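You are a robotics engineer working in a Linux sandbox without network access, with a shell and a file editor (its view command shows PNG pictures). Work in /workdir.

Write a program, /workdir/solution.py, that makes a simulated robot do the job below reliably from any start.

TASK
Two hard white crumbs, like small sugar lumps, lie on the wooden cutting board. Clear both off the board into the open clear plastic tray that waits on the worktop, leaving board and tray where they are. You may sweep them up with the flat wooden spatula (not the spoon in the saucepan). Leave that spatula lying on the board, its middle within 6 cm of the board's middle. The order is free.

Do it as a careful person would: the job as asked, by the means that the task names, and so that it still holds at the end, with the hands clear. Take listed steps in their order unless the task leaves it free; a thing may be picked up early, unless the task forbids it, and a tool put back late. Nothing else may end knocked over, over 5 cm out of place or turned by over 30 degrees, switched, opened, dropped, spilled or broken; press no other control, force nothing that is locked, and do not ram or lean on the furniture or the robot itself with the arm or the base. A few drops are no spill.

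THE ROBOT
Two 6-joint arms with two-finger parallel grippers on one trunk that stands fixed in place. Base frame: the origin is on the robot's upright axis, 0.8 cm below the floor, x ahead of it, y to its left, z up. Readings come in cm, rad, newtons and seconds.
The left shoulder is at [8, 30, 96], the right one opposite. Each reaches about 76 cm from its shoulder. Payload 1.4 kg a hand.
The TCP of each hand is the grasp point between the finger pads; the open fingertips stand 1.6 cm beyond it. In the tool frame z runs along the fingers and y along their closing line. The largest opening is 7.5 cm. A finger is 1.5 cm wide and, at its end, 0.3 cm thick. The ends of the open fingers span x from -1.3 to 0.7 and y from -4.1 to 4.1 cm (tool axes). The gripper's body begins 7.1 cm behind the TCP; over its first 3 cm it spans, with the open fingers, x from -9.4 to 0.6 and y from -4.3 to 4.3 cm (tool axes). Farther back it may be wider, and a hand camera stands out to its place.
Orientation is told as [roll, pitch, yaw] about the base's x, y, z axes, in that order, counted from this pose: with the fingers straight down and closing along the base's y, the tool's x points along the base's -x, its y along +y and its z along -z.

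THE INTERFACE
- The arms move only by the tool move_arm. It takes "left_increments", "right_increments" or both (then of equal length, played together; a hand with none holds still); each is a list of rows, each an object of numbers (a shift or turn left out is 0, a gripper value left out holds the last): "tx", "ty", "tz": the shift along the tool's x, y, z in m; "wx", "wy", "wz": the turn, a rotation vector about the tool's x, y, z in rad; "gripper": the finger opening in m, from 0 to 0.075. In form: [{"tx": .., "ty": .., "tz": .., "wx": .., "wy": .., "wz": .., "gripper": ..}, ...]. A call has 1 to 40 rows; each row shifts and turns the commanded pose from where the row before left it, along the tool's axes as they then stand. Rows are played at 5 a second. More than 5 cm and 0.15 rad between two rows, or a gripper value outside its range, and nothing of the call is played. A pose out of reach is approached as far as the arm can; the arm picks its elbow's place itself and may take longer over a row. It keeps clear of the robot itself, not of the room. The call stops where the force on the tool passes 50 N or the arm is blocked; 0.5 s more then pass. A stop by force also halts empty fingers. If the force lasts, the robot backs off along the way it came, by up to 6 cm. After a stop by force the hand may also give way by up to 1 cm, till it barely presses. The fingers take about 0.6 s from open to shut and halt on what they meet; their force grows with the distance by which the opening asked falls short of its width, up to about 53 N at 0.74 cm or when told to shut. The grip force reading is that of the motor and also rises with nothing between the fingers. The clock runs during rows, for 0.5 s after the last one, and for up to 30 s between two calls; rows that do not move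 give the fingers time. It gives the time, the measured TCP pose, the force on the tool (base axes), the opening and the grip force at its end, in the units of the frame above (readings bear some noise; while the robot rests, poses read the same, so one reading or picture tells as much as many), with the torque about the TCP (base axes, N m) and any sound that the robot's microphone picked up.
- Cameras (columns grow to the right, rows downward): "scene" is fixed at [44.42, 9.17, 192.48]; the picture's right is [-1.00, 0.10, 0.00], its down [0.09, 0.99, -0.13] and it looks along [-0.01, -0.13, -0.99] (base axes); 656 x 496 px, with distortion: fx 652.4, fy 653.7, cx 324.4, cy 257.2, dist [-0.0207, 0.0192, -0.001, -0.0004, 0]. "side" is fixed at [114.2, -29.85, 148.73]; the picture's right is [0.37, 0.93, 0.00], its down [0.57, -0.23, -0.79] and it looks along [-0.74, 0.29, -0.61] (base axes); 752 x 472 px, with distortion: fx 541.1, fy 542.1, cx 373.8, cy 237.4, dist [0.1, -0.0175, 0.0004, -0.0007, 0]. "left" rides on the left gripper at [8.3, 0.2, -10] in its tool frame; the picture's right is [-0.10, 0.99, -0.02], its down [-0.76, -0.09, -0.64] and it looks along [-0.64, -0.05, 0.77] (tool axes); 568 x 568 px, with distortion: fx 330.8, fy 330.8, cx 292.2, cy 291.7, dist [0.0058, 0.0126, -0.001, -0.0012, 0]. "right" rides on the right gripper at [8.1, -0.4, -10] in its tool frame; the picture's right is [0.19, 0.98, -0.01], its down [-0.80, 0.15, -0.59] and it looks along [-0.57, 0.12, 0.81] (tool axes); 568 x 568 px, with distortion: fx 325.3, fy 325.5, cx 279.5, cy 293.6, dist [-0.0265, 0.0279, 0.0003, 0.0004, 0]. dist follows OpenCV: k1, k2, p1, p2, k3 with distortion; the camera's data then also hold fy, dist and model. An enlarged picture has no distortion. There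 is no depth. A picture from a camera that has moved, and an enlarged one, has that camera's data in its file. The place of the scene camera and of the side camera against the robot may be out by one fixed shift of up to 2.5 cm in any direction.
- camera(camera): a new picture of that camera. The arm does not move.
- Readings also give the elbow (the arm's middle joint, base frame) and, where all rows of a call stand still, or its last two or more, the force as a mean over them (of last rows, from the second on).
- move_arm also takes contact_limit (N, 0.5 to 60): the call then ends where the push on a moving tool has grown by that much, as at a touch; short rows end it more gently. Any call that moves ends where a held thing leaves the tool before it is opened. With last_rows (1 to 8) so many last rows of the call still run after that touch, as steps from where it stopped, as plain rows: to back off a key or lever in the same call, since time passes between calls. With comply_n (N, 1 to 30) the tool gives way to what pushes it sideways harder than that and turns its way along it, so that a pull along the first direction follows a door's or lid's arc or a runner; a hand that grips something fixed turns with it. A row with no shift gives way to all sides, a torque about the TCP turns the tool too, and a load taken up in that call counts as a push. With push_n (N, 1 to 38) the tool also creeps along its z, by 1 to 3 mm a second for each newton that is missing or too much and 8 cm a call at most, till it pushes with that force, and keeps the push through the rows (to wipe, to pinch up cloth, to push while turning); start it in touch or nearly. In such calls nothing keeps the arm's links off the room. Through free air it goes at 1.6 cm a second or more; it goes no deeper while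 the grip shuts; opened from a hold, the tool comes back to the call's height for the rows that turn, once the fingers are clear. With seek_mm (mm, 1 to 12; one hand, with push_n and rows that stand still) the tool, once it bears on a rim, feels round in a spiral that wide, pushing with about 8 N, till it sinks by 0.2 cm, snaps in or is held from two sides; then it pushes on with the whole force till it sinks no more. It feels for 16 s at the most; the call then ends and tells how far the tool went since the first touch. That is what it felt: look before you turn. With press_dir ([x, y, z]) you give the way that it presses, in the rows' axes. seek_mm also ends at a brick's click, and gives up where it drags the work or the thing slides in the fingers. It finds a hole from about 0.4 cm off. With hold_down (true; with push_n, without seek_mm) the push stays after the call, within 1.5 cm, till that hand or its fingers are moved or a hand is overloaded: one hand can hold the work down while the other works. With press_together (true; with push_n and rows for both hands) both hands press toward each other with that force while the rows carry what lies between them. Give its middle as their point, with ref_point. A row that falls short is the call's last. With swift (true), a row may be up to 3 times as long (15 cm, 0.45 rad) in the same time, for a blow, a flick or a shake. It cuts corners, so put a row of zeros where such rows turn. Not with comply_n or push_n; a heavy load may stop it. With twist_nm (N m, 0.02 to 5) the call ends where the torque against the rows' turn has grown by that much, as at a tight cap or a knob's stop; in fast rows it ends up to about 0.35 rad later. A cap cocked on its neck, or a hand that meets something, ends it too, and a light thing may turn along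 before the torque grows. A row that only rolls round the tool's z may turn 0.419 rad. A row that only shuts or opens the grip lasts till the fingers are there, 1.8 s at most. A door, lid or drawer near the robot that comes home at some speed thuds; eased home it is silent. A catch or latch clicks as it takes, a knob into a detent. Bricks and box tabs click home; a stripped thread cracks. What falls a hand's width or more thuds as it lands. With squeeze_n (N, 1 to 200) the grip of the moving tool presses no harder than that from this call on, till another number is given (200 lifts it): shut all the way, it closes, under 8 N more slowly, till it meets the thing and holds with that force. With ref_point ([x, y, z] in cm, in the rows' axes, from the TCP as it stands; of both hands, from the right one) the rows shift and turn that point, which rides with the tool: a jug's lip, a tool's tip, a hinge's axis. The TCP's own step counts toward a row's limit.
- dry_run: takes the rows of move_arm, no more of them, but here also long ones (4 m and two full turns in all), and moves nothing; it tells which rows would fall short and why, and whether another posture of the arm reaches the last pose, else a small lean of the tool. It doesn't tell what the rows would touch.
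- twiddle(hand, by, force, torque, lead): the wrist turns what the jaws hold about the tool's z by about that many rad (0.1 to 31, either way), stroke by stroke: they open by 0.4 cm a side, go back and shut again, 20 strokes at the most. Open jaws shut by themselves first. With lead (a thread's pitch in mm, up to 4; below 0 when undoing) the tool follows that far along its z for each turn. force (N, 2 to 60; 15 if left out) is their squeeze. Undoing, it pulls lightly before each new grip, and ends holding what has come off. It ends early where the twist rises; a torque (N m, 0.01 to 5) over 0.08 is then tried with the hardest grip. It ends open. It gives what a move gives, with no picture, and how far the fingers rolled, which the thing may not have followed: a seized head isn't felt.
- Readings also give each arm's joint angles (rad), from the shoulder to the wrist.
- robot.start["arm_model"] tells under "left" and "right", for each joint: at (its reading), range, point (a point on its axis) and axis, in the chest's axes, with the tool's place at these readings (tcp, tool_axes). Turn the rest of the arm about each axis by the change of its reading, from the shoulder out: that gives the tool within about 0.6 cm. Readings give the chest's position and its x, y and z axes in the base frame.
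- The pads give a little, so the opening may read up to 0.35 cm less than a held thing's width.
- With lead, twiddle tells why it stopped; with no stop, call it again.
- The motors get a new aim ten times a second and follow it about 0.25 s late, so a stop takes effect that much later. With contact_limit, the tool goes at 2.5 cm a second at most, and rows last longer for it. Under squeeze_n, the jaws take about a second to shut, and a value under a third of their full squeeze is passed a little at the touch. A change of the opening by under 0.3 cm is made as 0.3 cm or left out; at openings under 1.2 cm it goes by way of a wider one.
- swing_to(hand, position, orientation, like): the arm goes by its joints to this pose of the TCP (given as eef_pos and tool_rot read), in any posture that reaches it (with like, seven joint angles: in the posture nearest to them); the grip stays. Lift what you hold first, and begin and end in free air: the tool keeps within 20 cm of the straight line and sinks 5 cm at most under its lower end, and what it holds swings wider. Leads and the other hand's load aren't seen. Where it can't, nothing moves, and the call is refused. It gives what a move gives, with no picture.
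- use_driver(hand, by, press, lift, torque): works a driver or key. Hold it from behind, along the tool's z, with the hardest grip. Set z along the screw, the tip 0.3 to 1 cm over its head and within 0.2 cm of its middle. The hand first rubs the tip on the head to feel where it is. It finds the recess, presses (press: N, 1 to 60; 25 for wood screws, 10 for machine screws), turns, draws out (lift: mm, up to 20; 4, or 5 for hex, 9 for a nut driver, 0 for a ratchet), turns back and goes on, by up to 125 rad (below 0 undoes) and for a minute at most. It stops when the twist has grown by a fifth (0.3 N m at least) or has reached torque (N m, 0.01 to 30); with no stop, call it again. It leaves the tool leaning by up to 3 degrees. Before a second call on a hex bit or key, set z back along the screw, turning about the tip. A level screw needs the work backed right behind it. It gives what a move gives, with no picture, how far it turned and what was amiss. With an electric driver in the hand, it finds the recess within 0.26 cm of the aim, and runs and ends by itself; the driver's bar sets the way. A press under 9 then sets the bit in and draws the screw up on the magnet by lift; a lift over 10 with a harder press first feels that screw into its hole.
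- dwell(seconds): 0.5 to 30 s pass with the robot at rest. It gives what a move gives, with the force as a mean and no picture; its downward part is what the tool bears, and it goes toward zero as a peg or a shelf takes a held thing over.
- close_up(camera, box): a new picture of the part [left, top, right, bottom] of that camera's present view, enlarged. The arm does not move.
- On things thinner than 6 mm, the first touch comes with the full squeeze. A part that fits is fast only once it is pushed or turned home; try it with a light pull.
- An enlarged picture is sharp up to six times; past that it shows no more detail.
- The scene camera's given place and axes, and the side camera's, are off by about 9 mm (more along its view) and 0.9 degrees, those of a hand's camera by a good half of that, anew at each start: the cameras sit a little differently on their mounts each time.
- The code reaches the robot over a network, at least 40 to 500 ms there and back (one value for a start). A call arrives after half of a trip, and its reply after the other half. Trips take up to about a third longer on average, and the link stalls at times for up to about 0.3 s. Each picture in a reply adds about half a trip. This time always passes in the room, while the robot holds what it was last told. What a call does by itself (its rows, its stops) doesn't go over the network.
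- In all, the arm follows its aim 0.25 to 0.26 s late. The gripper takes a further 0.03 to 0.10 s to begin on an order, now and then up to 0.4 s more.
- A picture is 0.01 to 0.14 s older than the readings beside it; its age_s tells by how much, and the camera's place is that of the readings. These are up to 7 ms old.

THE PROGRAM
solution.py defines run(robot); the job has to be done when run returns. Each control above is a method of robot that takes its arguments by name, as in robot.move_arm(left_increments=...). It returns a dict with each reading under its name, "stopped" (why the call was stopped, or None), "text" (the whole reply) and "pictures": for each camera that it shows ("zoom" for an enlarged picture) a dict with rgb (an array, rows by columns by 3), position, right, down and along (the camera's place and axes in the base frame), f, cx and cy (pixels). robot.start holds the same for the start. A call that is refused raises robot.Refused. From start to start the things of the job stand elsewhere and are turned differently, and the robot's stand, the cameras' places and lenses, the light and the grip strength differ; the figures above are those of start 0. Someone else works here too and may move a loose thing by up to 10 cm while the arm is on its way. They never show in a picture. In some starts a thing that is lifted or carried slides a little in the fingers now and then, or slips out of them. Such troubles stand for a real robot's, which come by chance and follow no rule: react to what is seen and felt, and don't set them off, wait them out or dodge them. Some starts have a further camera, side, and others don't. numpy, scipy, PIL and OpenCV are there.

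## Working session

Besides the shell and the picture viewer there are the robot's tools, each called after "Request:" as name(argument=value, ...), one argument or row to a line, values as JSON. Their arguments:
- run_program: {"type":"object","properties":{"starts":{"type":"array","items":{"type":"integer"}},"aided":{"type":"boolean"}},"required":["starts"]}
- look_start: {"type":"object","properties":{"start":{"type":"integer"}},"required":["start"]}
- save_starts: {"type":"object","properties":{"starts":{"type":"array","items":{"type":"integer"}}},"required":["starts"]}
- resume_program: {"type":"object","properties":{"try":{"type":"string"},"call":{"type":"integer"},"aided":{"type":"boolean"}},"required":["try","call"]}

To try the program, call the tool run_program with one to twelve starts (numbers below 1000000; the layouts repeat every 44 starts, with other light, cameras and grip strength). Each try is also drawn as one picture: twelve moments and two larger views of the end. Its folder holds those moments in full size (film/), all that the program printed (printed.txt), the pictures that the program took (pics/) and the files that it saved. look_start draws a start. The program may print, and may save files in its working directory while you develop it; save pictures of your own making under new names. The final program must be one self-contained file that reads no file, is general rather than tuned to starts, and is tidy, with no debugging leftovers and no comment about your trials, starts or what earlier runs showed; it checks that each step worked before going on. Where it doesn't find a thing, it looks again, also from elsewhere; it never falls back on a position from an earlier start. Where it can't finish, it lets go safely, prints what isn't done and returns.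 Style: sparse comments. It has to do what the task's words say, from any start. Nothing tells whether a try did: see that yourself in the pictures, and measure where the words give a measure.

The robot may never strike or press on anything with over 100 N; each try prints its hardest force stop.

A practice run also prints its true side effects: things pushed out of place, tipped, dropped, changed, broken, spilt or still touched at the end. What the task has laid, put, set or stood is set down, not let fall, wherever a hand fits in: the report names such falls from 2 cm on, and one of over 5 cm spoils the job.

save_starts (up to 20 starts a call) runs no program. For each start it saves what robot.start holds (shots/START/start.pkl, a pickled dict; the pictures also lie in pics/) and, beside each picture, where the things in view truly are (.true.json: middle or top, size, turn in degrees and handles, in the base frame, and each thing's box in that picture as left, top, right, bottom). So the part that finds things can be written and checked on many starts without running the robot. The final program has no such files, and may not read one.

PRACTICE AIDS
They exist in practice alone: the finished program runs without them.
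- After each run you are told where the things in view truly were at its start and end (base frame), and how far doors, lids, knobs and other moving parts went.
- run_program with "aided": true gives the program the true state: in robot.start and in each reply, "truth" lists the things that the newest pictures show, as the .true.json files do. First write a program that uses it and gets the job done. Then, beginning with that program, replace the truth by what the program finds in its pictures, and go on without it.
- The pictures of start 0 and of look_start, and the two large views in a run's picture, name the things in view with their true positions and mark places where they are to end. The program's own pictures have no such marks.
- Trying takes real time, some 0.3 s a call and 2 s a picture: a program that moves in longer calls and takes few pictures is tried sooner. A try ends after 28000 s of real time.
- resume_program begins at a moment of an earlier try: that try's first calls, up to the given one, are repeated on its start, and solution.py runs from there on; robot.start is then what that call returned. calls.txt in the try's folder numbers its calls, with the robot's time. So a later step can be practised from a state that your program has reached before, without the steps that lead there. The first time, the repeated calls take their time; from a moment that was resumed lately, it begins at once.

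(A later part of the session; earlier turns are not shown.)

Request:
run_program(
  starts=[252,253,254,255,256,257,258,260,262,263,264,265],
  aided=true,
)

```text
start 252: the program ran to its end; ended at 529 s after 201 calls; force stops 0; side effects: none; picture: runs/020_start252/film.png
truly, at the start (base frame, cm): sugar cube middle [72.6, -2.8, 95.2], turned -96.0 degrees; food box middle [60.6, 13.3, 95.3], turned -14.0 degrees; sugar cube middle [62.4, -1.8, 95.2], turned -96.0 degrees; wooden spatula middle [41.8, -9.0, 92.9], turned 87.0 degrees; board top [66.4, -13.6, 94.5], turned -96.0 degrees; front right ring knob middle [56.8, 24.4, 94.1], turned to 0.0 degrees (shut 0.0, open 160.0); small burner cap middle [58.0, 39.1, 94.8], turned -93.0 degrees; small burner crown middle [58.0, 39.1, 93.9], turned -93.0 degrees; front left ring knob middle [62.8, 24.0, 94.1], turned to 0.0 degrees (shut 0.0, open 160.0); utensil drawer middle [59.6, 22.6, 78.4], slid to 0.0 (shut 0.0, open 39.2); back left ring knob middle [68.7, 23.7, 94.1], turned to 0.0 degrees (shut 0.0, open 160.0); wooden spoon middle [58.7, 58.6, 105.9], turned 48.0 degrees; narrow pan support middle [69.9, 39.4, 94.7], turned -93.0 degrees; black saucepan middle [59.7, 56.2, 104.3], turned -89.0 degrees
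truly, at the end (base frame, cm): sugar cube middle [64.8, 10.5, 93.4], turned 80.0 degrees; food box middle [60.6, 13.6, 95.3], turned -16.0 degrees; sugar cube middle [55.9, 15.8, 93.4], turned -112.0 degrees; wooden spatula middle [66.2, -14.3, 95.1], turned 39.0 degrees; board top [66.4, -13.6, 94.5], turned -96.0 degrees; front right ring knob middle [56.8, 24.4, 94.1], turned to 0.0 degrees (shut 0.0, open 160.0); small burner cap middle [58.0, 39.1, 94.8], turned -93.0 degrees; small burner crown middle [58.0, 39.1, 93.9], turned -93.0 degrees; front left ring knob middle [62.8, 24.0, 94.1], turned to 0.0 degrees (shut 0.0, open 160.0)
truly, parts that move: front right ring knob turns from 0 (shut) to 160 (open) degrees: 0 at the start, 0 to 0 on the way, 0 at the end; front left ring knob turns from 0 (shut) to 160 (open) degrees: 0 at the start, 0 to 0 on the way, 0 at the end; utensil drawer slides from 0 (shut) to 392 (open) mm: 0 at the start, 0 to 0 on the way, 0 at the end; back left ring knob turns from 0 (shut) to 160 (open) degrees: 0 at the start, 0 to 0 on the way, 0 at the end; cloth drawer slides from 0 (shut) to 392 (open) mm: 0 at the start, 0 to 0 on the way, 0 at the end; back right ring knob turns from 0 (shut) to 160 (open) degrees: 0 at the start, 0 to 0 on the way, 0 at the end; dial turns from 0 (shut) to 355 (open) degrees: 0 at the start, 0 to 0 on the way, 0 at the end; lighter button slides from 0 (shut) to 4 (open) mm: -0 at the start, -0 to -0 on the way, -0 at the end
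Done.

start 253: the program ran to its end; ended at 395 s after 166 calls; force stops 0; side effects: none; picture: runs/020_start253/film.png
truly, at the start (base frame, cm): sugar cube middle [64.5, 4.1, 88.3], turned -90.0 degrees; food box middle [55.4, 22.3, 88.4], turned -66.0 degrees; sugar cube middle [55.1, 4.1, 88.3], turned -90.0 degrees; wooden spatula middle [41.2, -5.8, 86.2], turned 80.0 degrees; board top [59.7, -6.3, 87.7], turned -90.0 degrees; front right ring knob middle [51.7, 32.7, 87.3], turned to 0.0 degrees (shut 0.0, open 160.0); front left ring knob middle [57.2, 32.9, 87.3], turned to 0.0 degrees (shut 0.0, open 160.0); utensil drawer middle [54.4, 31.3, 73.0], slid to 0.0 (shut 0.0, open 35.8); back left ring knob middle [62.6, 33.0, 87.3], turned to 0.0 degrees (shut 0.0, open 160.0); narrow pan support middle [62.5, 47.4, 87.8], turned -89.0 degrees; wooden board middle [59.7, -6.3, 86.7], turned -90.0 degrees; cloth drawer middle [55.1, -3.8, 72.9], slid to 0.0 (shut 0.0, open 35.8); wooden spoon middle [50.8, 64.0, 98.1], turned 53.0 degrees; onion middle [77.1, -17.3, 89.0], turned -69.0 degrees; black saucepan middle [51.9, 61.9, 96.6], turned -85.0 degrees; garlic bulb middle [75.9, -7.5, 88.0], turned -67.0 degrees
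truly, at the end (base frame, cm): sugar cube middle [54.2, 23.9, 86.7], turned 66.0 degrees; food box middle [55.4, 22.3, 88.4], turned -66.0 degrees; sugar cube middle [53.2, 21.5, 86.6], turned -67.0 degrees; wooden spatula middle [59.4, -6.7, 88.2], turned 55.0 degrees; board top [59.7, -6.3, 87.7], turned -90.0 degrees; front right ring knob middle [51.7, 32.7, 87.3], turned to 0.0 degrees (shut 0.0, open 160.0); small burner cap middle [51.6, 46.2, 87.9], turned -89.0 degrees; small burner crown middle [51.6, 46.2, 87.1], turned -89.0 degrees; front left ring knob middle [57.2, 32.9, 87.3], turned to 0.0 degrees (shut 0.0, open 160.0)
truly, parts that move: front right ring knob turns from 0 (shut) to 160 (open) degrees: 0 at the start, 0 to 0 on the way, 0 at the end; front left ring knob turns from 0 (shut) to 160 (open) degrees: 0 at the start, 0 to 0 on the way, 0 at the end; utensil drawer slides from 0 (shut) to 358 (open) mm: 0 at the start, 0 to 0 on the way, 0 at the end; back left ring knob turns from 0 (shut) to 160 (open) degrees: 0 at the start, 0 to 0 on the way, 0 at the end; cloth drawer slides from 0 (shut) to 358 (open) mm: 0 at the start, 0 to 0 on the way, 0 at the end; hood light button slides from 0 (shut) to 1 (open) mm: -0 at the start, -0 to -0 on the way, -0 at the end; dial turns from 0 (shut) to 355 (open) degrees: 0 at the start, 0 to 0 on the way, 0 at the end; back right ring knob turns from 0 (shut) to 160 (open) degrees: 0 at the start, 0 to 0 on the way, 0 at the end
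Done.

start 254: the program ran to its end; ended at 411 s after 179 calls; force stops 0; side effects: none; picture: runs/020_start254/film.png
truly, at the start (base frame, cm): sugar cube middle [63.3, -10.2, 86.1], turned -95.0 degrees; food box middle [68.6, 8.9, 86.3], turned -85.0 degrees; sugar cube middle [54.0, -9.4, 86.1], turned -95.0 degrees; wooden spatula middle [40.8, -14.5, 84.0], turned -96.0 degrees; board top [57.8, -20.0, 85.6], turned -95.0 degrees; small burner cap middle [50.3, 31.5, 85.8], turned -86.0 degrees; small burner crown middle [50.3, 31.5, 85.0], turned -86.0 degrees; wooden board middle [57.8, -20.0, 84.5], turned -95.0 degrees; front right ring knob middle [51.0, 18.2, 85.2], turned to 0.0 degrees (shut 0.0, open 160.0); cloth drawer middle [56.3, -17.7, 70.9], slid to 0.0 (shut 0.0, open 35.4); wooden spoon middle [48.5, 49.0, 95.8], turned 56.0 degrees; front left ring knob middle [56.5, 18.6, 85.2], turned to 0.0 degrees (shut 0.0, open 160.0); black saucepan middle [49.8, 47.0, 94.3], turned -82.0 degrees; large burner crown middle [48.6, 55.2, 85.0], turned -86.0 degrees; narrow pan support middle [61.0, 33.3, 85.7], turned -86.0 degrees; utensil drawer middle [53.8, 16.9, 71.0], slid to 0.0 (shut 0.0, open 35.4)
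truly, at the end (base frame, cm): sugar cube middle [70.1, 5.4, 84.6], turned -16.0 degrees; food box middle [68.6, 8.9, 86.3], turned -85.0 degrees; sugar cube middle [69.9, 8.7, 84.4], turned -50.0 degrees; wooden spatula middle [57.5, -20.1, 86.1], turned -121.0 degrees; board top [57.8, -20.0, 85.6], turned -95.0 degrees; wooden spoon middle [48.5, 49.0, 95.8], turned 56.0 degrees; small burner cap middle [50.3, 31.5, 85.8], turned -86.0 degrees; small burner crown middle [50.3, 31.5, 85.0], turned -86.0 degrees; black saucepan middle [49.8, 47.0, 94.3], turned -82.0 degrees; front right ring knob middle [51.0, 18.2, 85.2], turned to 0.0 degrees (shut 0.0, open 160.0)
truly, parts that move: front right ring knob turns from 0 (shut) to 160 (open) degrees: 0 at the start, 0 to 0 on the way, 0 at the end; cloth drawer slides from 0 (shut) to 354 (open) mm: 0 at the start, 0 to 0 on the way, 0 at the end; front left ring knob turns from 0 (shut) to 160 (open) degrees: 0 at the start, 0 to 0 on the way, 0 at the end; utensil drawer slides from 0 (shut) to 354 (open) mm: 0 at the start, 0 to 0 on the way, 0 at the end; back left ring knob turns from 0 (shut) to 160 (open) degrees: 0 at the start, 0 to 0 on the way, 0 at the end; cutlery drawer slides from 0 (shut) to 354 (open) mm: 0 at the start, 0 to 0 on the way, 0 at the end; dial turns from 0 (shut) to 355 (open) degrees: 0 at the start, 0 to 0 on the way, 0 at the end; back right ring knob turns from 0 (shut) to 160 (open) degrees: 0 at the start, 0 to 0 on the way, 0 at the end
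Done.

start 255: the program ran to its end; ended at 504 s after 204 calls; force stops 0; side effects: none; picture: runs/020_start255/film.png
truly, at the start (base frame, cm): sugar cube middle [72.4, 4.9, 99.9], turned -90.0 degrees; food box middle [79.2, 20.2, 100.1], turned -79.0 degrees; sugar cube middle [61.7, 4.8, 99.9], turned -90.0 degrees; wooden spatula middle [45.3, 7.1, 97.5], turned 72.0 degrees; board top [67.1, -6.9, 99.2], turned -90.0 degrees; front right ring knob middle [53.6, 30.5, 98.8], turned to 0.0 degrees (shut 0.0, open 160.0); small burner cap middle [53.2, 45.7, 99.4], turned -87.0 degrees; small burner crown middle [53.2, 45.7, 98.5], turned -87.0 degrees; front left ring knob middle [59.9, 30.8, 98.8], turned to 0.0 degrees (shut 0.0, open 160.0); utensil drawer middle [56.7, 28.9, 82.5], slid to 0.0 (shut 0.0, open 40.6); back left ring knob middle [66.0, 31.1, 98.8], turned to 0.0 degrees (shut 0.0, open 160.0); narrow pan support middle [65.5, 47.5, 99.4], turned -87.0 degrees; back right ring knob middle [71.9, 31.4, 98.8], turned to 0.0 degrees (shut 0.0, open 160.0); wooden spoon middle [51.7, 65.9, 111.0], turned 54.0 degrees
truly, at the end (base frame, cm): sugar cube middle [78.5, 23.9, 98.2], turned 151.0 degrees; food box middle [79.2, 20.2, 100.1], turned -79.0 degrees; sugar cube middle [80.0, 21.5, 97.9], turned -16.0 degrees; wooden spatula middle [66.1, -7.0, 99.8], turned 38.0 degrees; board top [67.1, -6.9, 99.2], turned -90.0 degrees; front right ring knob middle [53.6, 30.5, 98.8], turned to 0.0 degrees (shut 0.0, open 160.0); small burner cap middle [53.2, 45.7, 99.4], turned -87.0 degrees; small burner crown middle [53.2, 45.7, 98.5], turned -87.0 degrees; front left ring knob middle [59.9, 30.8, 98.8],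 turned to 0.0 degrees (shut 0.0, open 160.0); back left ring knob middle [66.0, 31.1, 98.8], turned to 0.0 degrees (shut 0.0, open 160.0); wooden spoon middle [51.7, 65.9, 111.0], turned 54.0 degrees
truly, parts that move: front right ring knob turns from 0 (shut) to 160 (open) degrees: 0 at the start, 0 to 0 on the way, 0 at the end; front left ring knob turns from 0 (shut) to 160 (open) degrees: 0 at the start, 0 to 0 on the way, 0 at the end; utensil drawer slides from 0 (shut) to 406 (open) mm: 0 at the start, 0 to 0 on the way, 0 at the end; back left ring knob turns from 0 (shut) to 160 (open) degrees: 0 at the start, 0 to 0 on the way, 0 at the end; back right ring knob turns from 0 (shut) to 160 (open) degrees: 0 at the start, 0 to 0 on the way, 0 at the end; cloth drawer slides from 0 (shut) to 406 (open) mm: 0 at the start, 0 to 0 on the way, 0 at the end; dial turns from 0 (shut) to 355 (open) degrees: 0 at the start, 0 to 0 on the way, 0 at the end; lighter button slides from 0 (shut) to 4 (open) mm: -0 at the start, -0 to -0 on the way, -0 at the end
Done.

start 256: the program ran to its end; ended at 554 s after 198 calls; force stops 0; side effects: none; picture: runs/020_start256/film.png
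truly, at the start (base frame, cm): sugar cube middle [64.0, -12.7, 85.9], turned -98.0 degrees; food box middle [66.3, 0.7, 86.1], turned -166.0 degrees; sugar cube middle [54.8, -11.4, 85.9], turned -98.0 degrees; wooden spatula middle [36.2, -18.3, 83.8], turned -97.0 degrees; board top [57.9, -22.2, 85.3], turned -98.0 degrees; small burner cap middle [50.8, 23.3, 85.5], turned -95.0 degrees; small burner crown middle [50.8, 23.3, 84.7], turned -95.0 degrees; front right ring knob middle [49.4, 10.1, 84.9], turned to 0.0 degrees (shut 0.0, open 160.0); wooden board middle [57.9, -22.2, 84.3], turned -98.0 degrees; cloth drawer middle [48.9, -26.1, 70.7], slid to 0.0 (shut 0.0, open 35.4); front left ring knob middle [54.9, 9.7, 84.9], turned to 0.0 degrees (shut 0.0, open 160.0); narrow pan support middle [61.7, 23.4, 85.5], turned -95.0 degrees; wooden spoon middle [51.9, 41.0, 95.6], turned 47.0 degrees; back left ring knob middle [60.2, 9.2, 84.9], turned to 0.0 degrees (shut 0.0, open 160.0); utensil drawer middle [51.9, 8.4, 70.8], slid to 0.0 (shut 0.0, open 35.4); black saucepan middle [52.8, 38.8, 94.1], turned -91.0 degrees
truly, at the end (base frame, cm): sugar cube middle [71.0, 1.1, 84.2], turned -20.0 degrees; food box middle [66.3, 0.7, 86.1], turned -166.0 degrees; sugar cube middle [69.5, 3.8, 84.4], turned 69.0 degrees; wooden spatula middle [57.9, -22.8, 85.9], turned -107.0 degrees; board top [57.9, -22.2, 85.3], turned -98.0 degrees; wooden spoon middle [51.9, 41.0, 95.6], turned 47.0 degrees; small burner cap middle [50.8, 23.3, 85.5], turned -95.0 degrees; small burner crown middle [50.8, 23.3, 84.7], turned -95.0 degrees; black saucepan middle [52.8, 38.8, 94.1], turned -91.0 degrees
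truly, parts that move: front right ring knob turns from 0 (shut) to 160 (open) degrees: 0 at the start, 0 to 0 on the way, 0 at the end; cloth drawer slides from 0 (shut) to 354 (open) mm: 0 at the start, 0 to 0 on the way, 0 at the end; front left ring knob turns from 0 (shut) to 160 (open) degrees: 0 at the start, 0 to 0 on the way, 0 at the end; back left ring knob turns from 0 (shut) to 160 (open) degrees: 0 at the start, 0 to 0 on the way, 0 at the end; utensil drawer slides from 0 (shut) to 354 (open) mm: 0 at the start, 0 to 0 on the way, 0 at the end; back right ring knob turns from 0 (shut) to 160 (open) degrees: 0 at the start, 0 to 0 on the way, 0 at the end; hood light button slides from 0 (shut) to 1 (open) mm: -0 at the start, -0 to -0 on the way, -0 at the end; dial turns from 0 (shut) to 355 (open) degrees: 0 at the start, 0 to 0 on the way, 0 at the end
Done.

start 257: the program ran to its end; ended at 433 s after 176 calls; force stops 0; side effects: none; picture: runs/020_start257/film.png
truly, at the start (base frame, cm): sugar cube middle [66.5, -3.5, 89.4], turned -105.0 degrees; food box middle [52.6, 11.7, 89.5], turned -3.0 degrees; sugar cube middle [57.3, -0.9, 89.4], turned -105.0 degrees; wooden spatula middle [41.7, -13.3, 87.2], turned -106.0 degrees; board top [59.1, -12.4, 88.8], turned -105.0 degrees; small burner crown middle [49.1, 35.0, 88.2], turned -89.0 degrees; small burner cap middle [49.1, 35.0, 89.0], turned -89.0 degrees; front right ring knob middle [49.0, 21.3, 88.4], turned to 0.0 degrees (shut 0.0, open 160.0); front left ring knob middle [54.6, 21.4, 88.4], turned to 0.0 degrees (shut 0.0, open 160.0); utensil drawer middle [51.7, 19.8, 73.8], slid to 0.0 (shut 0.0, open 36.5); cloth drawer middle [52.0, -15.9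, 73.7], slid to 0.0 (shut 0.0, open 36.5); back left ring knob middle [60.1, 21.4, 88.4], turned to 0.0 degrees (shut 0.0, open 160.0); narrow pan support middle [60.2, 36.1, 89.0], turned -89.0 degrees; wooden spoon middle [48.5, 53.1, 99.4], turned 52.0 degrees; wooden board middle [59.1, -12.4, 87.8], turned -105.0 degrees; black saucepan middle [49.6, 51.0, 97.9], turned -85.0 degrees
truly, at the end (base frame, cm): sugar cube middle [54.0, 13.0, 87.8], turned -4.0 degrees; food box middle [52.6, 11.7, 89.5], turned -3.0 degrees; sugar cube middle [47.4, 10.6, 87.8], turned 75.0 degrees; wooden spatula middle [59.2, -13.0, 89.4], turned -134.0 degrees; board top [59.1, -12.4, 88.8], turned -106.0 degrees; small burner cap middle [49.1, 35.0, 89.0], turned -89.0 degrees; wooden spoon middle [48.5, 53.1, 99.4], turned 52.0 degrees; small burner crown middle [49.1, 35.0, 88.2], turned -89.0 degrees; front right ring knob middle [49.0, 21.3, 88.4], turned to 0.0 degrees (shut 0.0, open 160.0); front left ring knob middle [54.6, 21.4, 88.4], turned to 0.0 degrees (shut 0.0, open 160.0); black saucepan middle [49.6, 51.0, 97.9], turned -85.0 degrees; narrow pan support middle [60.2, 36.1, 89.0], turned -89.0 degrees
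truly, parts that move: front right ring knob turns from 0 (shut) to 160 (open) degrees: 0 at the start, 0 to 0 on the way, 0 at the end; front left ring knob turns from 0 (shut) to 160 (open) degrees: 0 at the start, 0 to 0 on the way, 0 at the end; utensil drawer slides from 0 (shut) to 365 (open) mm: 0 at the start, 0 to 0 on the way, 0 at the end; cloth drawer slides from 0 (shut) to 365 (open) mm: 0 at the start, 0 to 0 on the way, 0 at the end; back left ring knob turns from 0 (shut) to 160 (open) degrees: 0 at the start, 0 to 0 on the way, 0 at the end; cutlery drawer slides from 0 (shut) to 365 (open) mm: 0 at the start, 0 to 0 on the way, 0 at the end; back right ring knob turns from 0 (shut) to 160 (open) degrees: 0 at the start, 0 to 0 on the way, 0 at the end; dial turns from 0 (shut) to 355 (open) degrees: 0 at the start, 0 to 0 on the way, 0 at the end
Done.

start 258: the program ran to its end; ended at 508 s after 214 calls; force stops 0; side effects: none; picture: runs/020_start258/film.png
truly, at the start (base frame, cm): sugar cube middle [67.8, -8.1, 95.4], turned -100.0 degrees; food box middle [59.9, 13.7, 95.6], turned 25.0 degrees; sugar cube middle [57.6, -6.2, 95.4], turned -100.0 degrees; wooden spatula middle [40.3, -8.4, 93.2], turned 93.0 degrees; board top [60.6, -18.3, 94.9], turned -100.0 degrees; wooden spoon middle [47.9, 58.3, 106.3], turned 56.0 degrees; small burner cap middle [49.9, 38.8, 95.1], turned -85.0 degrees; small burner crown middle [49.9, 38.8, 94.2], turned -85.0 degrees; black saucepan middle [49.3, 56.1, 104.6], turned -81.0 degrees; large burner crown middle [47.9, 65.2, 94.2], turned -85.0 degrees; cloth drawer middle [56.9, -15.7, 78.6], slid to 0.0 (shut 0.0, open 39.3); front right ring knob middle [50.8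, 24.1, 94.4], turned to 0.0 degrees (shut 0.0, open 160.0); wooden board middle [60.6, -18.3, 93.7], turned -100.0 degrees; cutlery drawer middle [50.9, 59.0, 78.6], slid to 0.0 (shut 0.0, open 39.3); narrow pan support middle [61.8, 40.9, 95.0], turned -85.0 degrees; front left ring knob middle [56.9, 24.6, 94.4], turned to 0.0 degrees (shut 0.0, open 160.0)
truly, at the end (base frame, cm): sugar cube middle [55.1, 10.4, 93.6], turned -72.0 degrees; food box middle [59.9, 13.7, 95.6], turned 25.0 degrees; sugar cube middle [58.2, 11.7, 93.6], turned -142.0 degrees; wooden spatula middle [60.6, -18.2, 95.4], turned 37.0 degrees; board top [60.6, -18.3, 94.9], turned -100.0 degrees; wooden spoon middle [47.9, 58.3, 106.3], turned 56.0 degrees; black saucepan middle [49.3, 56.1, 104.6], turned -81.0 degrees; small burner cap middle [49.9, 38.8, 95.1], turned -85.0 degrees; small burner crown middle [49.9, 38.8, 94.2], turned -85.0 degrees; front right ring knob middle [50.8, 24.1, 94.4], turned to 0.0 degrees (shut 0.0, open 160.0)
truly, parts that move: cloth drawer slides from 0 (shut) to 393 (open) mm: 0 at the start, 0 to 0 on the way, 0 at the end; front right ring knob turns from 0 (shut) to 160 (open) degrees: 0 at the start, 0 to 0 on the way, 0 at the end; cutlery drawer slides from 0 (shut) to 393 (open) mm: 0 at the start, 0 to 0 on the way, 0 at the end; front left ring knob turns from 0 (shut) to 160 (open) degrees: 0 at the start, 0 to 0 on the way, 0 at the end; back left ring knob turns from 0 (shut) to 160 (open) degrees: 0 at the start, 0 to 0 on the way, 0 at the end; dial turns from 0 (shut) to 355 (open) degrees: 0 at the start, 0 to 0 on the way, 0 at the end; back right ring knob turns from 0 (shut) to 160 (open) degrees: 0 at the start, 0 to 0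 on the way, 0 at the end; utensil drawer slides from 0 (shut) to 393 (open) mm: 0 at the start, 0 to 0 on the way, 0 at the end
Done.

start 260: the program ran to its end; ended at 409 s after 175 calls; force stops 0; side effects: none; picture: runs/020_start260/film.png
truly, at the start (base frame, cm): sugar cube middle [64.7, 2.2, 90.4], turned -107.0 degrees; food box middle [63.2, 15.2, 90.5], turned 171.0 degrees; sugar cube middle [55.4, 5.0, 90.4], turned -107.0 degrees; wooden spatula middle [36.7, 4.3, 88.3], turned 97.0 degrees; board top [57.0, -6.6, 89.8], turned -107.0 degrees; small burner crown middle [49.4, 39.4, 89.2], turned -92.0 degrees; small burner cap middle [49.4, 39.4, 90.1], turned -92.0 degrees; front right ring knob middle [48.7, 25.5, 89.4], turned to 0.0 degrees (shut 0.0, open 160.0); front left ring knob middle [54.4, 25.3, 89.4], turned to 0.0 degrees (shut 0.0, open 160.0); utensil drawer middle [51.4, 23.9, 74.6], slid to 0.0 (shut 0.0, open 37.0); narrow pan support middle [60.7, 40.1, 90.0], turned -92.0 degrees; back left ring knob middle [59.9, 25.2, 89.4], turned to 0.0 degrees (shut 0.0, open 160.0); black saucepan middle [50.5, 55.6, 99.0], turned -88.0 degrees; cloth drawer middle [50.2, -12.3, 74.6], slid to 0.0 (shut 0.0, open 37.0); cutlery drawer middle [52.4, 58.1, 74.6], slid to 0.0 (shut 0.0, open 37.0); large burner crown middle [50.2, 64.1, 89.2], turned -92.0 degrees
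truly, at the end (base frame, cm): sugar cube middle [63.9, 14.3, 88.6], turned -27.0 degrees; food box middle [63.2, 15.2, 90.5], turned 171.0 degrees; sugar cube middle [61.3, 15.0, 88.6], turned -103.0 degrees; wooden spatula middle [57.0, -6.5, 90.4], turned 43.0 degrees; board top [57.0, -6.6, 89.8], turned -107.0 degrees; small burner cap middle [49.4, 39.4, 90.1], turned -92.0 degrees; small burner crown middle [49.4, 39.4, 89.2], turned -92.0 degrees; front right ring knob middle [48.7, 25.5, 89.4], turned to 0.0 degrees (shut 0.0, open 160.0); front left ring knob middle [54.4, 25.3, 89.4], turned to 0.0 degrees (shut 0.0, open 160.0); black saucepan middle [50.5, 55.6, 99.0], turned -88.0 degrees; narrow pan support middle [60.7, 40.1, 90.0], turned -92.0 degrees; back left ring knob middle [59.9, 25.2, 89.4], turned to 0.0 degrees (shut 0.0, open 160.0)
truly, parts that move: front right ring knob turns from 0 (shut) to 160 (open) degrees: 0 at the start, 0 to 0 on the way, 0 at the end; front left ring knob turns from 0 (shut) to 160 (open) degrees: 0 at the start, 0 to 0 on the way, 0 at the end; utensil drawer slides from 0 (shut) to 370 (open) mm: 0 at the start, 0 to 0 on the way, 0 at the end; back left ring knob turns from 0 (shut) to 160 (open) degrees: 0 at the start, 0 to 0 on the way, 0 at the end; cloth drawer slides from 0 (shut) to 370 (open) mm: 0 at the start, 0 to 0 on the way, 0 at the end; cutlery drawer slides from 0 (shut) to 370 (open) mm: 0 at the start, 0 to 0 on the way, 0 at the end; back right ring knob turns from 0 (shut) to 160 (open) degrees: 0 at the start, 0 to 0 on the way, 0 at the end; dial turns from 0 (shut) to 355 (open) degrees: 0 at the start, 0 to 0 on the way, 0 at the end
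Done.

start 262: the program ran to its end; ended at 497 s after 194 calls; force stops 0; side effects: none; picture: runs/020_start262/film.png
truly, at the start (base frame, cm): sugar cube middle [64.0, -0.7, 85.1], turned -99.0 degrees; food box middle [58.5, 16.4, 85.2], turned 87.0 degrees; sugar cube middle [54.9, 0.7, 85.1], turned -99.0 degrees; wooden spatula middle [31.9, -6.0, 83.0], turned -65.0 degrees; board top [57.9, -10.0, 84.5], turned -99.0 degrees; front right ring knob middle [40.0, 27.3, 84.2], turned to 0.0 degrees (shut 0.0, open 160.0); front left ring knob middle [45.5, 27.3, 84.2], turned to 0.0 degrees (shut 0.0, open 160.0); small burner cap middle [40.4, 40.5, 84.7], turned -91.0 degrees; small burner crown middle [40.4, 40.5, 84.0], turned -91.0 degrees; back left ring knob middle [50.7, 27.2, 84.2], turned to 0.0 degrees (shut 0.0, open 160.0); narrow pan support middle [51.1, 41.3, 84.7], turned -91.0 degrees; back right ring knob middle [55.8, 27.2, 84.2], turned to 0.0 degrees (shut 0.0, open 160.0); back right burner cap middle [64.3, 40.5, 84.7], turned -93.0 degrees; back right burner crown middle [64.3, 40.5, 84.0], turned -91.0 degrees; wooden board middle [57.9, -10.0, 83.5], turned -99.0 degrees; black saucepan middle [41.2, 55.9, 93.2], turned -87.0 degrees
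truly, at the end (base frame, cm): sugar cube middle [57.3, 17.7, 83.6], turned 108.0 degrees; food box middle [58.4, 16.4, 85.2], turned 87.0 degrees; sugar cube middle [57.8, 15.9, 83.5], turned -104.0 degrees; wooden spatula middle [59.2, -11.1, 85.1], turned -132.0 degrees; board top [57.9, -10.0, 84.5], turned -99.0 degrees; front right ring knob middle [40.0, 27.3, 84.2], turned to 0.0 degrees (shut 0.0, open 160.0); small burner cap middle [40.4, 40.5, 84.7], turned -91.0 degrees; small burner crown middle [40.4, 40.5, 84.0], turned -91.0 degrees; front left ring knob middle [45.5, 27.3, 84.2], turned to 0.0 degrees (shut 0.0, open 160.0); wooden spoon middle [40.2, 57.9, 94.7], turned 51.0 degrees; back left ring knob middle [50.7, 27.2, 84.2], turned to 0.0 degrees (shut 0.0, open 160.0); narrow pan support middle [51.1, 41.3, 84.7], turned -91.0 degrees; back right ring knob middle [55.8, 27.2, 84.2], turned to 0.0 degrees (shut 0.0, open 160.0); black saucepan middle [41.2, 55.9, 93.2], turned -87.0 degrees
truly, parts that move: front right ring knob turns from 0 (shut) to 160 (open) degrees: 0 at the start, 0 to 0 on the way, 0 at the end; front left ring knob turns from 0 (shut) to 160 (open) degrees: 0 at the start, 0 to 0 on the way, 0 at the end; back left ring knob turns from 0 (shut) to 160 (open) degrees: 0 at the start, 0 to 0 on the way, 0 at the end; back right ring knob turns from 0 (shut) to 160 (open) degrees: 0 at the start, 0 to 0 on the way, 0 at the end; lighter button slides from 0 (shut) to 4 (open) mm: -0 at the start, -0 to -0 on the way, -0 at the end; hood light button slides from 0 (shut) to 1 (open) mm: -0 at the start, -0 to -0 on the way, -0 at the end; dial turns from 0 (shut) to 355 (open) degrees: 0 at the start, 0 to 0 on the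 way, 0 at the end
Done.

start 263: the program ran to its end; ended at 374 s after 155 calls; force stops 0; side effects: none; picture: runs/020_start263/film.png
truly, at the start (base frame, cm): sugar cube middle [14.0, -86.9, 98.7], turned 176.0 degrees; food box middle [31.9, -80.3, 98.9], turned 89.0 degrees; sugar cube middle [14.8, -76.3, 98.7], turned 176.0 degrees; wooden spatula middle [17.9, -60.0, 96.3], turned -10.0 degrees; board top [2.8, -80.7, 98.1], turned 176.0 degrees; front right ring knob middle [39.7, -65.4, 97.6], turned to 0.0 degrees (shut 0.0, open 160.0); small burner crown middle [54.7, -64.1, 97.4], turned -174.0 degrees; small burner cap middle [54.7, -64.1, 98.3], turned -174.0 degrees; utensil drawer middle [38.3, -68.6, 81.5], slid to 0.0 (shut 0.0, open 40.2); front left ring knob middle [40.3, -71.6, 97.6], turned to 0.0 degrees (shut 0.0, open 160.0)
truly, at the end (base frame, cm): sugar cube middle [32.6, -84.9, 96.7], turned -94.0 degrees; food box middle [31.9, -80.3, 98.9], turned 89.0 degrees; sugar cube middle [33.9, -80.0, 96.7], turned 27.0 degrees; wooden spatula middle [2.7, -80.0, 98.7], turned -143.0 degrees; board top [2.8, -80.7, 98.1], turned 176.0 degrees; front right ring knob middle [39.7, -65.4, 97.6], turned to 0.0 degrees (shut 0.0, open 160.0)
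truly, parts that move: front right ring knob turns from 0 (shut) to 160 (open) degrees: 0 at the start, 0 to 0 on the way, 0 at the end; utensil drawer slides from 0 (shut) to 402 (open) mm: 0 at the start, 0 to 0 on the way, 0 at the end; front left ring knob turns from 0 (shut) to 160 (open) degrees: 0 at the start, 0 to 0 on the way, 0 at the end; cloth drawer slides from 0 (shut) to 402 (open) mm: 0 at the start, 0 to 0 on the way, 0 at the end; back left ring knob turns from 0 (shut) to 160 (open) degrees: 0 at the start, 0 to 0 on the way, 0 at the end; back right ring knob turns from 0 (shut) to 160 (open) degrees: 0 at the start, 0 to 0 on the way, 0 at the end; dial turns from 0 (shut) to 355 (open) degrees: 0 at the start, 0 to 0 on the way, 0 at the end; lighter button slides from 0 (shut) to 4 (open) mm: -0 at the start, -0 to -0 on the way, -0 at the end
Done.

start 264: the program ran to its end; ended at 393 s after 161 calls; force stops 0; side effects: none; picture: runs/020_start264/film.png
truly, at the start (base frame, cm): sugar cube middle [65.3, -4.0, 90.5], turned -83.0 degrees; food box middle [68.6, 8.7, 90.8], turned -154.0 degrees; sugar cube middle [55.7, -5.2, 90.5], turned -83.0 degrees; wooden spatula middle [38.4, -6.4, 88.4], turned 104.0 degrees; board top [61.7, -15.2, 90.0], turned -83.0 degrees; small burner crown middle [50.9, 31.9, 89.4], turned -88.0 degrees; small burner cap middle [50.9, 31.9, 90.2], turned -88.0 degrees; front right ring knob middle [51.0, 18.1, 89.6], turned to 0.0 degrees (shut 0.0, open 160.0); front left ring knob middle [56.7, 18.3, 89.6], turned to 0.0 degrees (shut 0.0, open 160.0); cloth drawer middle [54.8, -19.3, 74.8], slid to -0.0 (shut 0.0, open 36.7); utensil drawer middle [53.8, 16.7, 74.9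], slid to 0.0 (shut 0.0, open 36.7); wooden spoon middle [49.9, 50.2, 100.6], turned 53.0 degrees; narrow pan support middle [62.1, 33.3, 90.1], turned -88.0 degrees; black saucepan middle [51.1, 48.1, 99.1], turned -84.0 degrees; cutlery drawer middle [52.8, 50.7, 74.8], slid to 0.0 (shut 0.0, open 36.7); back left ring knob middle [62.2, 18.5, 89.6], turned to 0.0 degrees (shut 0.0, open 160.0)
truly, at the end (base frame, cm): sugar cube middle [63.9, 5.5, 89.0], turned -120.0 degrees; food box middle [68.6, 8.7, 90.8], turned -154.0 degrees; sugar cube middle [68.6, 7.2, 88.8], turned -175.0 degrees; wooden spatula middle [60.5, -15.6, 90.5], turned 59.0 degrees; board top [61.7, -15.2, 90.0], turned -83.0 degrees; wooden spoon middle [49.9, 50.2, 100.6], turned 53.0 degrees; small burner cap middle [50.9, 31.9, 90.2], turned -88.0 degrees; small burner crown middle [50.9, 31.9, 89.4], turned -88.0 degrees; front right ring knob middle [51.0, 18.1, 89.6], turned to 0.0 degrees (shut 0.0, open 160.0); black saucepan middle [51.1, 48.1, 99.1], turned -84.0 degrees; front left ring knob middle [56.7, 18.3, 89.6], turned to 0.0 degrees (shut 0.0, open 160.0)
truly, parts that move: front right ring knob turns from 0 (shut) to 160 (open) degrees: 0 at the start, 0 to 0 on the way, 0 at the end; front left ring knob turns from 0 (shut) to 160 (open) degrees: 0 at the start, 0 to 0 on the way, 0 at the end; cloth drawer slides from 0 (shut) to 367 (open) mm: -0 at the start, -0 to -0 on the way, -0 at the end; utensil drawer slides from 0 (shut) to 367 (open) mm: 0 at the start, 0 to 0 on the way, 0 at the end; cutlery drawer slides from 0 (shut) to 367 (open) mm: 0 at the start, 0 to 0 on the way, 0 at the end; back left ring knob turns from 0 (shut) to 160 (open) degrees: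 0 at the start, 0 to 0 on the way, 0 at the end; back right ring knob turns from 0 (shut) to 160 (open) degrees: 0 at the start, 0 to 0 on the way, 0 at the end; lighter button slides from 0 (shut) to 4 (open) mm: -0 at the start, -0 to -0 on the way, -0 at the end
Done.

start 265: the program ran to its end; ended at 384 s after 163 calls; force stops 0; side effects: none; picture: runs/020_start265/film.png
truly, at the start (base frame, cm): sugar cube middle [62.6, -3.7, 89.0], turned -81.0 degrees; food box middle [57.8, 12.5, 89.1], turned -101.0 degrees; sugar cube middle [53.2, -5.2, 89.0], turned -81.0 degrees; wooden spatula middle [39.7, -2.3, 86.9], turned -79.0 degrees; board top [59.5, -14.8, 88.5], turned -81.0 degrees; small burner cap middle [47.2, 37.6, 88.7], turned -84.0 degrees; small burner crown middle [47.2, 37.6, 87.9], turned -84.0 degrees; front right ring knob middle [48.3, 24.1, 88.1], turned to 0.0 degrees (shut 0.0, open 160.0); front left ring knob middle [53.9, 24.7, 88.1], turned to 0.0 degrees (shut 0.0, open 160.0); wooden board middle [59.5, -14.8, 87.4], turned -81.0 degrees; utensil drawer middle [51.2, 22.9, 73.6], slid to 0.0 (shut 0.0, open 36.1); cloth drawer middle [54.7, -12.3, 73.5], slid to 0.0 (shut 0.0, open 36.1); back left ring knob middle [59.3, 25.3, 88.1], turned to 0.0 degrees (shut 0.0, open 160.0); narrow pan support middle [58.1, 39.8, 88.6], turned -84.0 degrees; wooden spoon middle [45.0, 55.5, 99.0], turned 57.0 degrees; black saucepan middle [46.3, 53.5, 97.4], turned -80.0 degrees
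truly, at the end (base frame, cm): sugar cube middle [58.3, 14.2, 87.3], turned -96.0 degrees; food box middle [57.8, 12.5, 89.1], turned -101.0 degrees; sugar cube middle [55.5, 12.4, 87.3], turned -99.0 degrees; wooden spatula middle [59.6, -14.8, 89.0], turned -104.0 degrees; board top [59.5, -14.8, 88.5], turned -81.0 degrees; small burner cap middle [47.2, 37.6, 88.7], turned -84.0 degrees; small burner crown middle [47.2, 37.6, 87.9], turned -84.0 degrees; front right ring knob middle [48.3, 24.1, 88.1], turned to 0.0 degrees (shut 0.0, open 160.0); wooden spoon middle [45.0, 55.5, 99.0], turned 57.0 degrees; front left ring knob middle [53.9, 24.7, 88.1], turned to 0.0 degrees (shut 0.0, open 160.0); black saucepan middle [46.3, 53.5, 97.4], turned -80.0 degrees; narrow pan support middle [58.1, 39.8, 88.6], turned -84.0 degrees; back left ring knob middle [59.3, 25.3, 88.1], turned to 0.0 degrees (shut 0.0, open 160.0)
truly, parts that move: front right ring knob turns from 0 (shut) to 160 (open) degrees: 0 at the start, 0 to 0 on the way, 0 at the end; front left ring knob turns from 0 (shut) to 160 (open) degrees: 0 at the start, 0 to 0 on the way, 0 at the end; utensil drawer slides from 0 (shut) to 361 (open) mm: 0 at the start, 0 to 0 on the way, 0 at the end; cloth drawer slides from 0 (shut) to 361 (open) mm: 0 at the start, 0 to 0 on the way, 0 at the end; back left ring knob turns from 0 (shut) to 160 (open) degrees: 0 at the start, 0 to 0 on the way, 0 at the end; back right ring knob turns from 0 (shut) to 160 (open) degrees: 0 at the start, 0 to 0 on the way, 0 at the end; hood light button slides from 0 (shut) to 1 (open) mm: -0 at the start, -0 to -0 on the way, -0 at the end; hood fan button slides from 0 (shut) to 1 (open) mm: -0 at the start, -0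 to -0 on the way, -0 at the end
Done.
```

```bash
cd /workdir/dev && ./sm 020
```

```text
252 m12/15 F15 | Cl8 .33 .33 | Sr7 .53 Wr4 P | Cr8 .42 .34 | 724 cpu 91 n201 views 55
253 m12/14 F15 | Cl3 .54 .45 | Cl5 .48 .42 | Sr1 .53 P | 591 cpu 77 n166 views 43
254 m12/14 F17 | Cl6 .47 .50 | Cr8 .51 .51 | Sr0 .60 P | 601 cpu 87 n179 views 51
255 m12/14 F16 | Cl11 .42 .49 | Sr12 .16 <Setback: the spatula does not show at its place.> | Sr11 .54 Wr6 P | Cl10 .44 .44 | 715 cpu 99 n204 views 55
256 m13/14 F15 | Cr6 .56 .35 | Cr7 .51 .38 | Sr0 .50 P | 723 cpu 114 n198 views 60
257 m14/14 F15 | Cl4 .51 .30 | Cr11 .42 .37 | Sr0 .48 P | 605 cpu 80 n176 views 43
258 m12/14 F16 | Cl7 .40 .48 | Sr6 .18 <Setback: the spatula does not show at its place.> | Sr7 .38 Wr2 P | Cr8 .46 .40 | 758 cpu 111 n214 views 66
260 m13/14 F16 | Cl5 .56 .49 | Cl8 .49 .48 | Sr1 .51 P | 627 cpu 90 n175 views 51
262 m12/14 F15 | Cl4 .55 .54 | Cl6 .47 .51 | Sr1 .57 P | 685 cpu 104 n194 views 57
263 m9/10 F14 | Cr5 .56 .45 | Cr6 .49 .34 | Sr2 .50 P | 537 cpu 66 n155 views 39
264 m14/14 F17 | Cl7 .45 .50 | Cr14 .39 .54 | Sr2 .61 P | 595 cpu 86 n161 views 51
265 m14/14 F17 | Cl4 .46 .41 | Cl6 .44 .55 | Sr1 .46 P | 562 cpu 79 n163 views 43
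```

```bash
cd /workdir; ls; ls src dev; wc -l src/*; cat dev/build.sh; awk 'length>100' src/*.py | head
```

```text
dev
pics
runs
shots
solution.py
src
start0
dev:
ba.py
ba2.py
build.sh
c1.pkl
c2.pkl
collect.py
data.py
e1
e1.py
e2
e2.py
e3.py
e4.py
e5.py
ed.py
kin.py
lay.py
lg
ln
m1.png
m2.png
main.py
mem.py
mock.py
mont.py
o1
o2
rec.py
reg.py
sm
study.py
sv.py
t1.py
t10.py
t11.py
t12.py
t13.py
t14.py
t15.py
t16.py
t17.py
t18.py
t19.py
t2.py
t20.py
t21.py
t22.py
t23.py
t24.py
t25.py
t3.py
t30.py
t31.py
t32.py
t33.py
t34.py
t35.py
t4.py
t5.py
t6.py
t7.py
t8.py
t9.py
tab.py
tail.py
tail_exp.py
tail_x.py
tile.py
v.png
vis.py

src:
a_geom.py
b_view.py
c_find.py
d_move.py
e_plan.py
f_job.py
g_run.py
  178 src/a_geom.py
  255 src/b_view.py
  281 src/c_find.py
  262 src/d_move.py
  221 src/e_plan.py
  194 src/f_job.py
  209 src/g_run.py
 1600 total
#!/bin/sh
# build.sh [tail]: main.py = the program; solution.py = program + optional dev tail
cd /workdir; cat src/*.py > dev/main.py; cat dev/main.py $1 > solution.py
```

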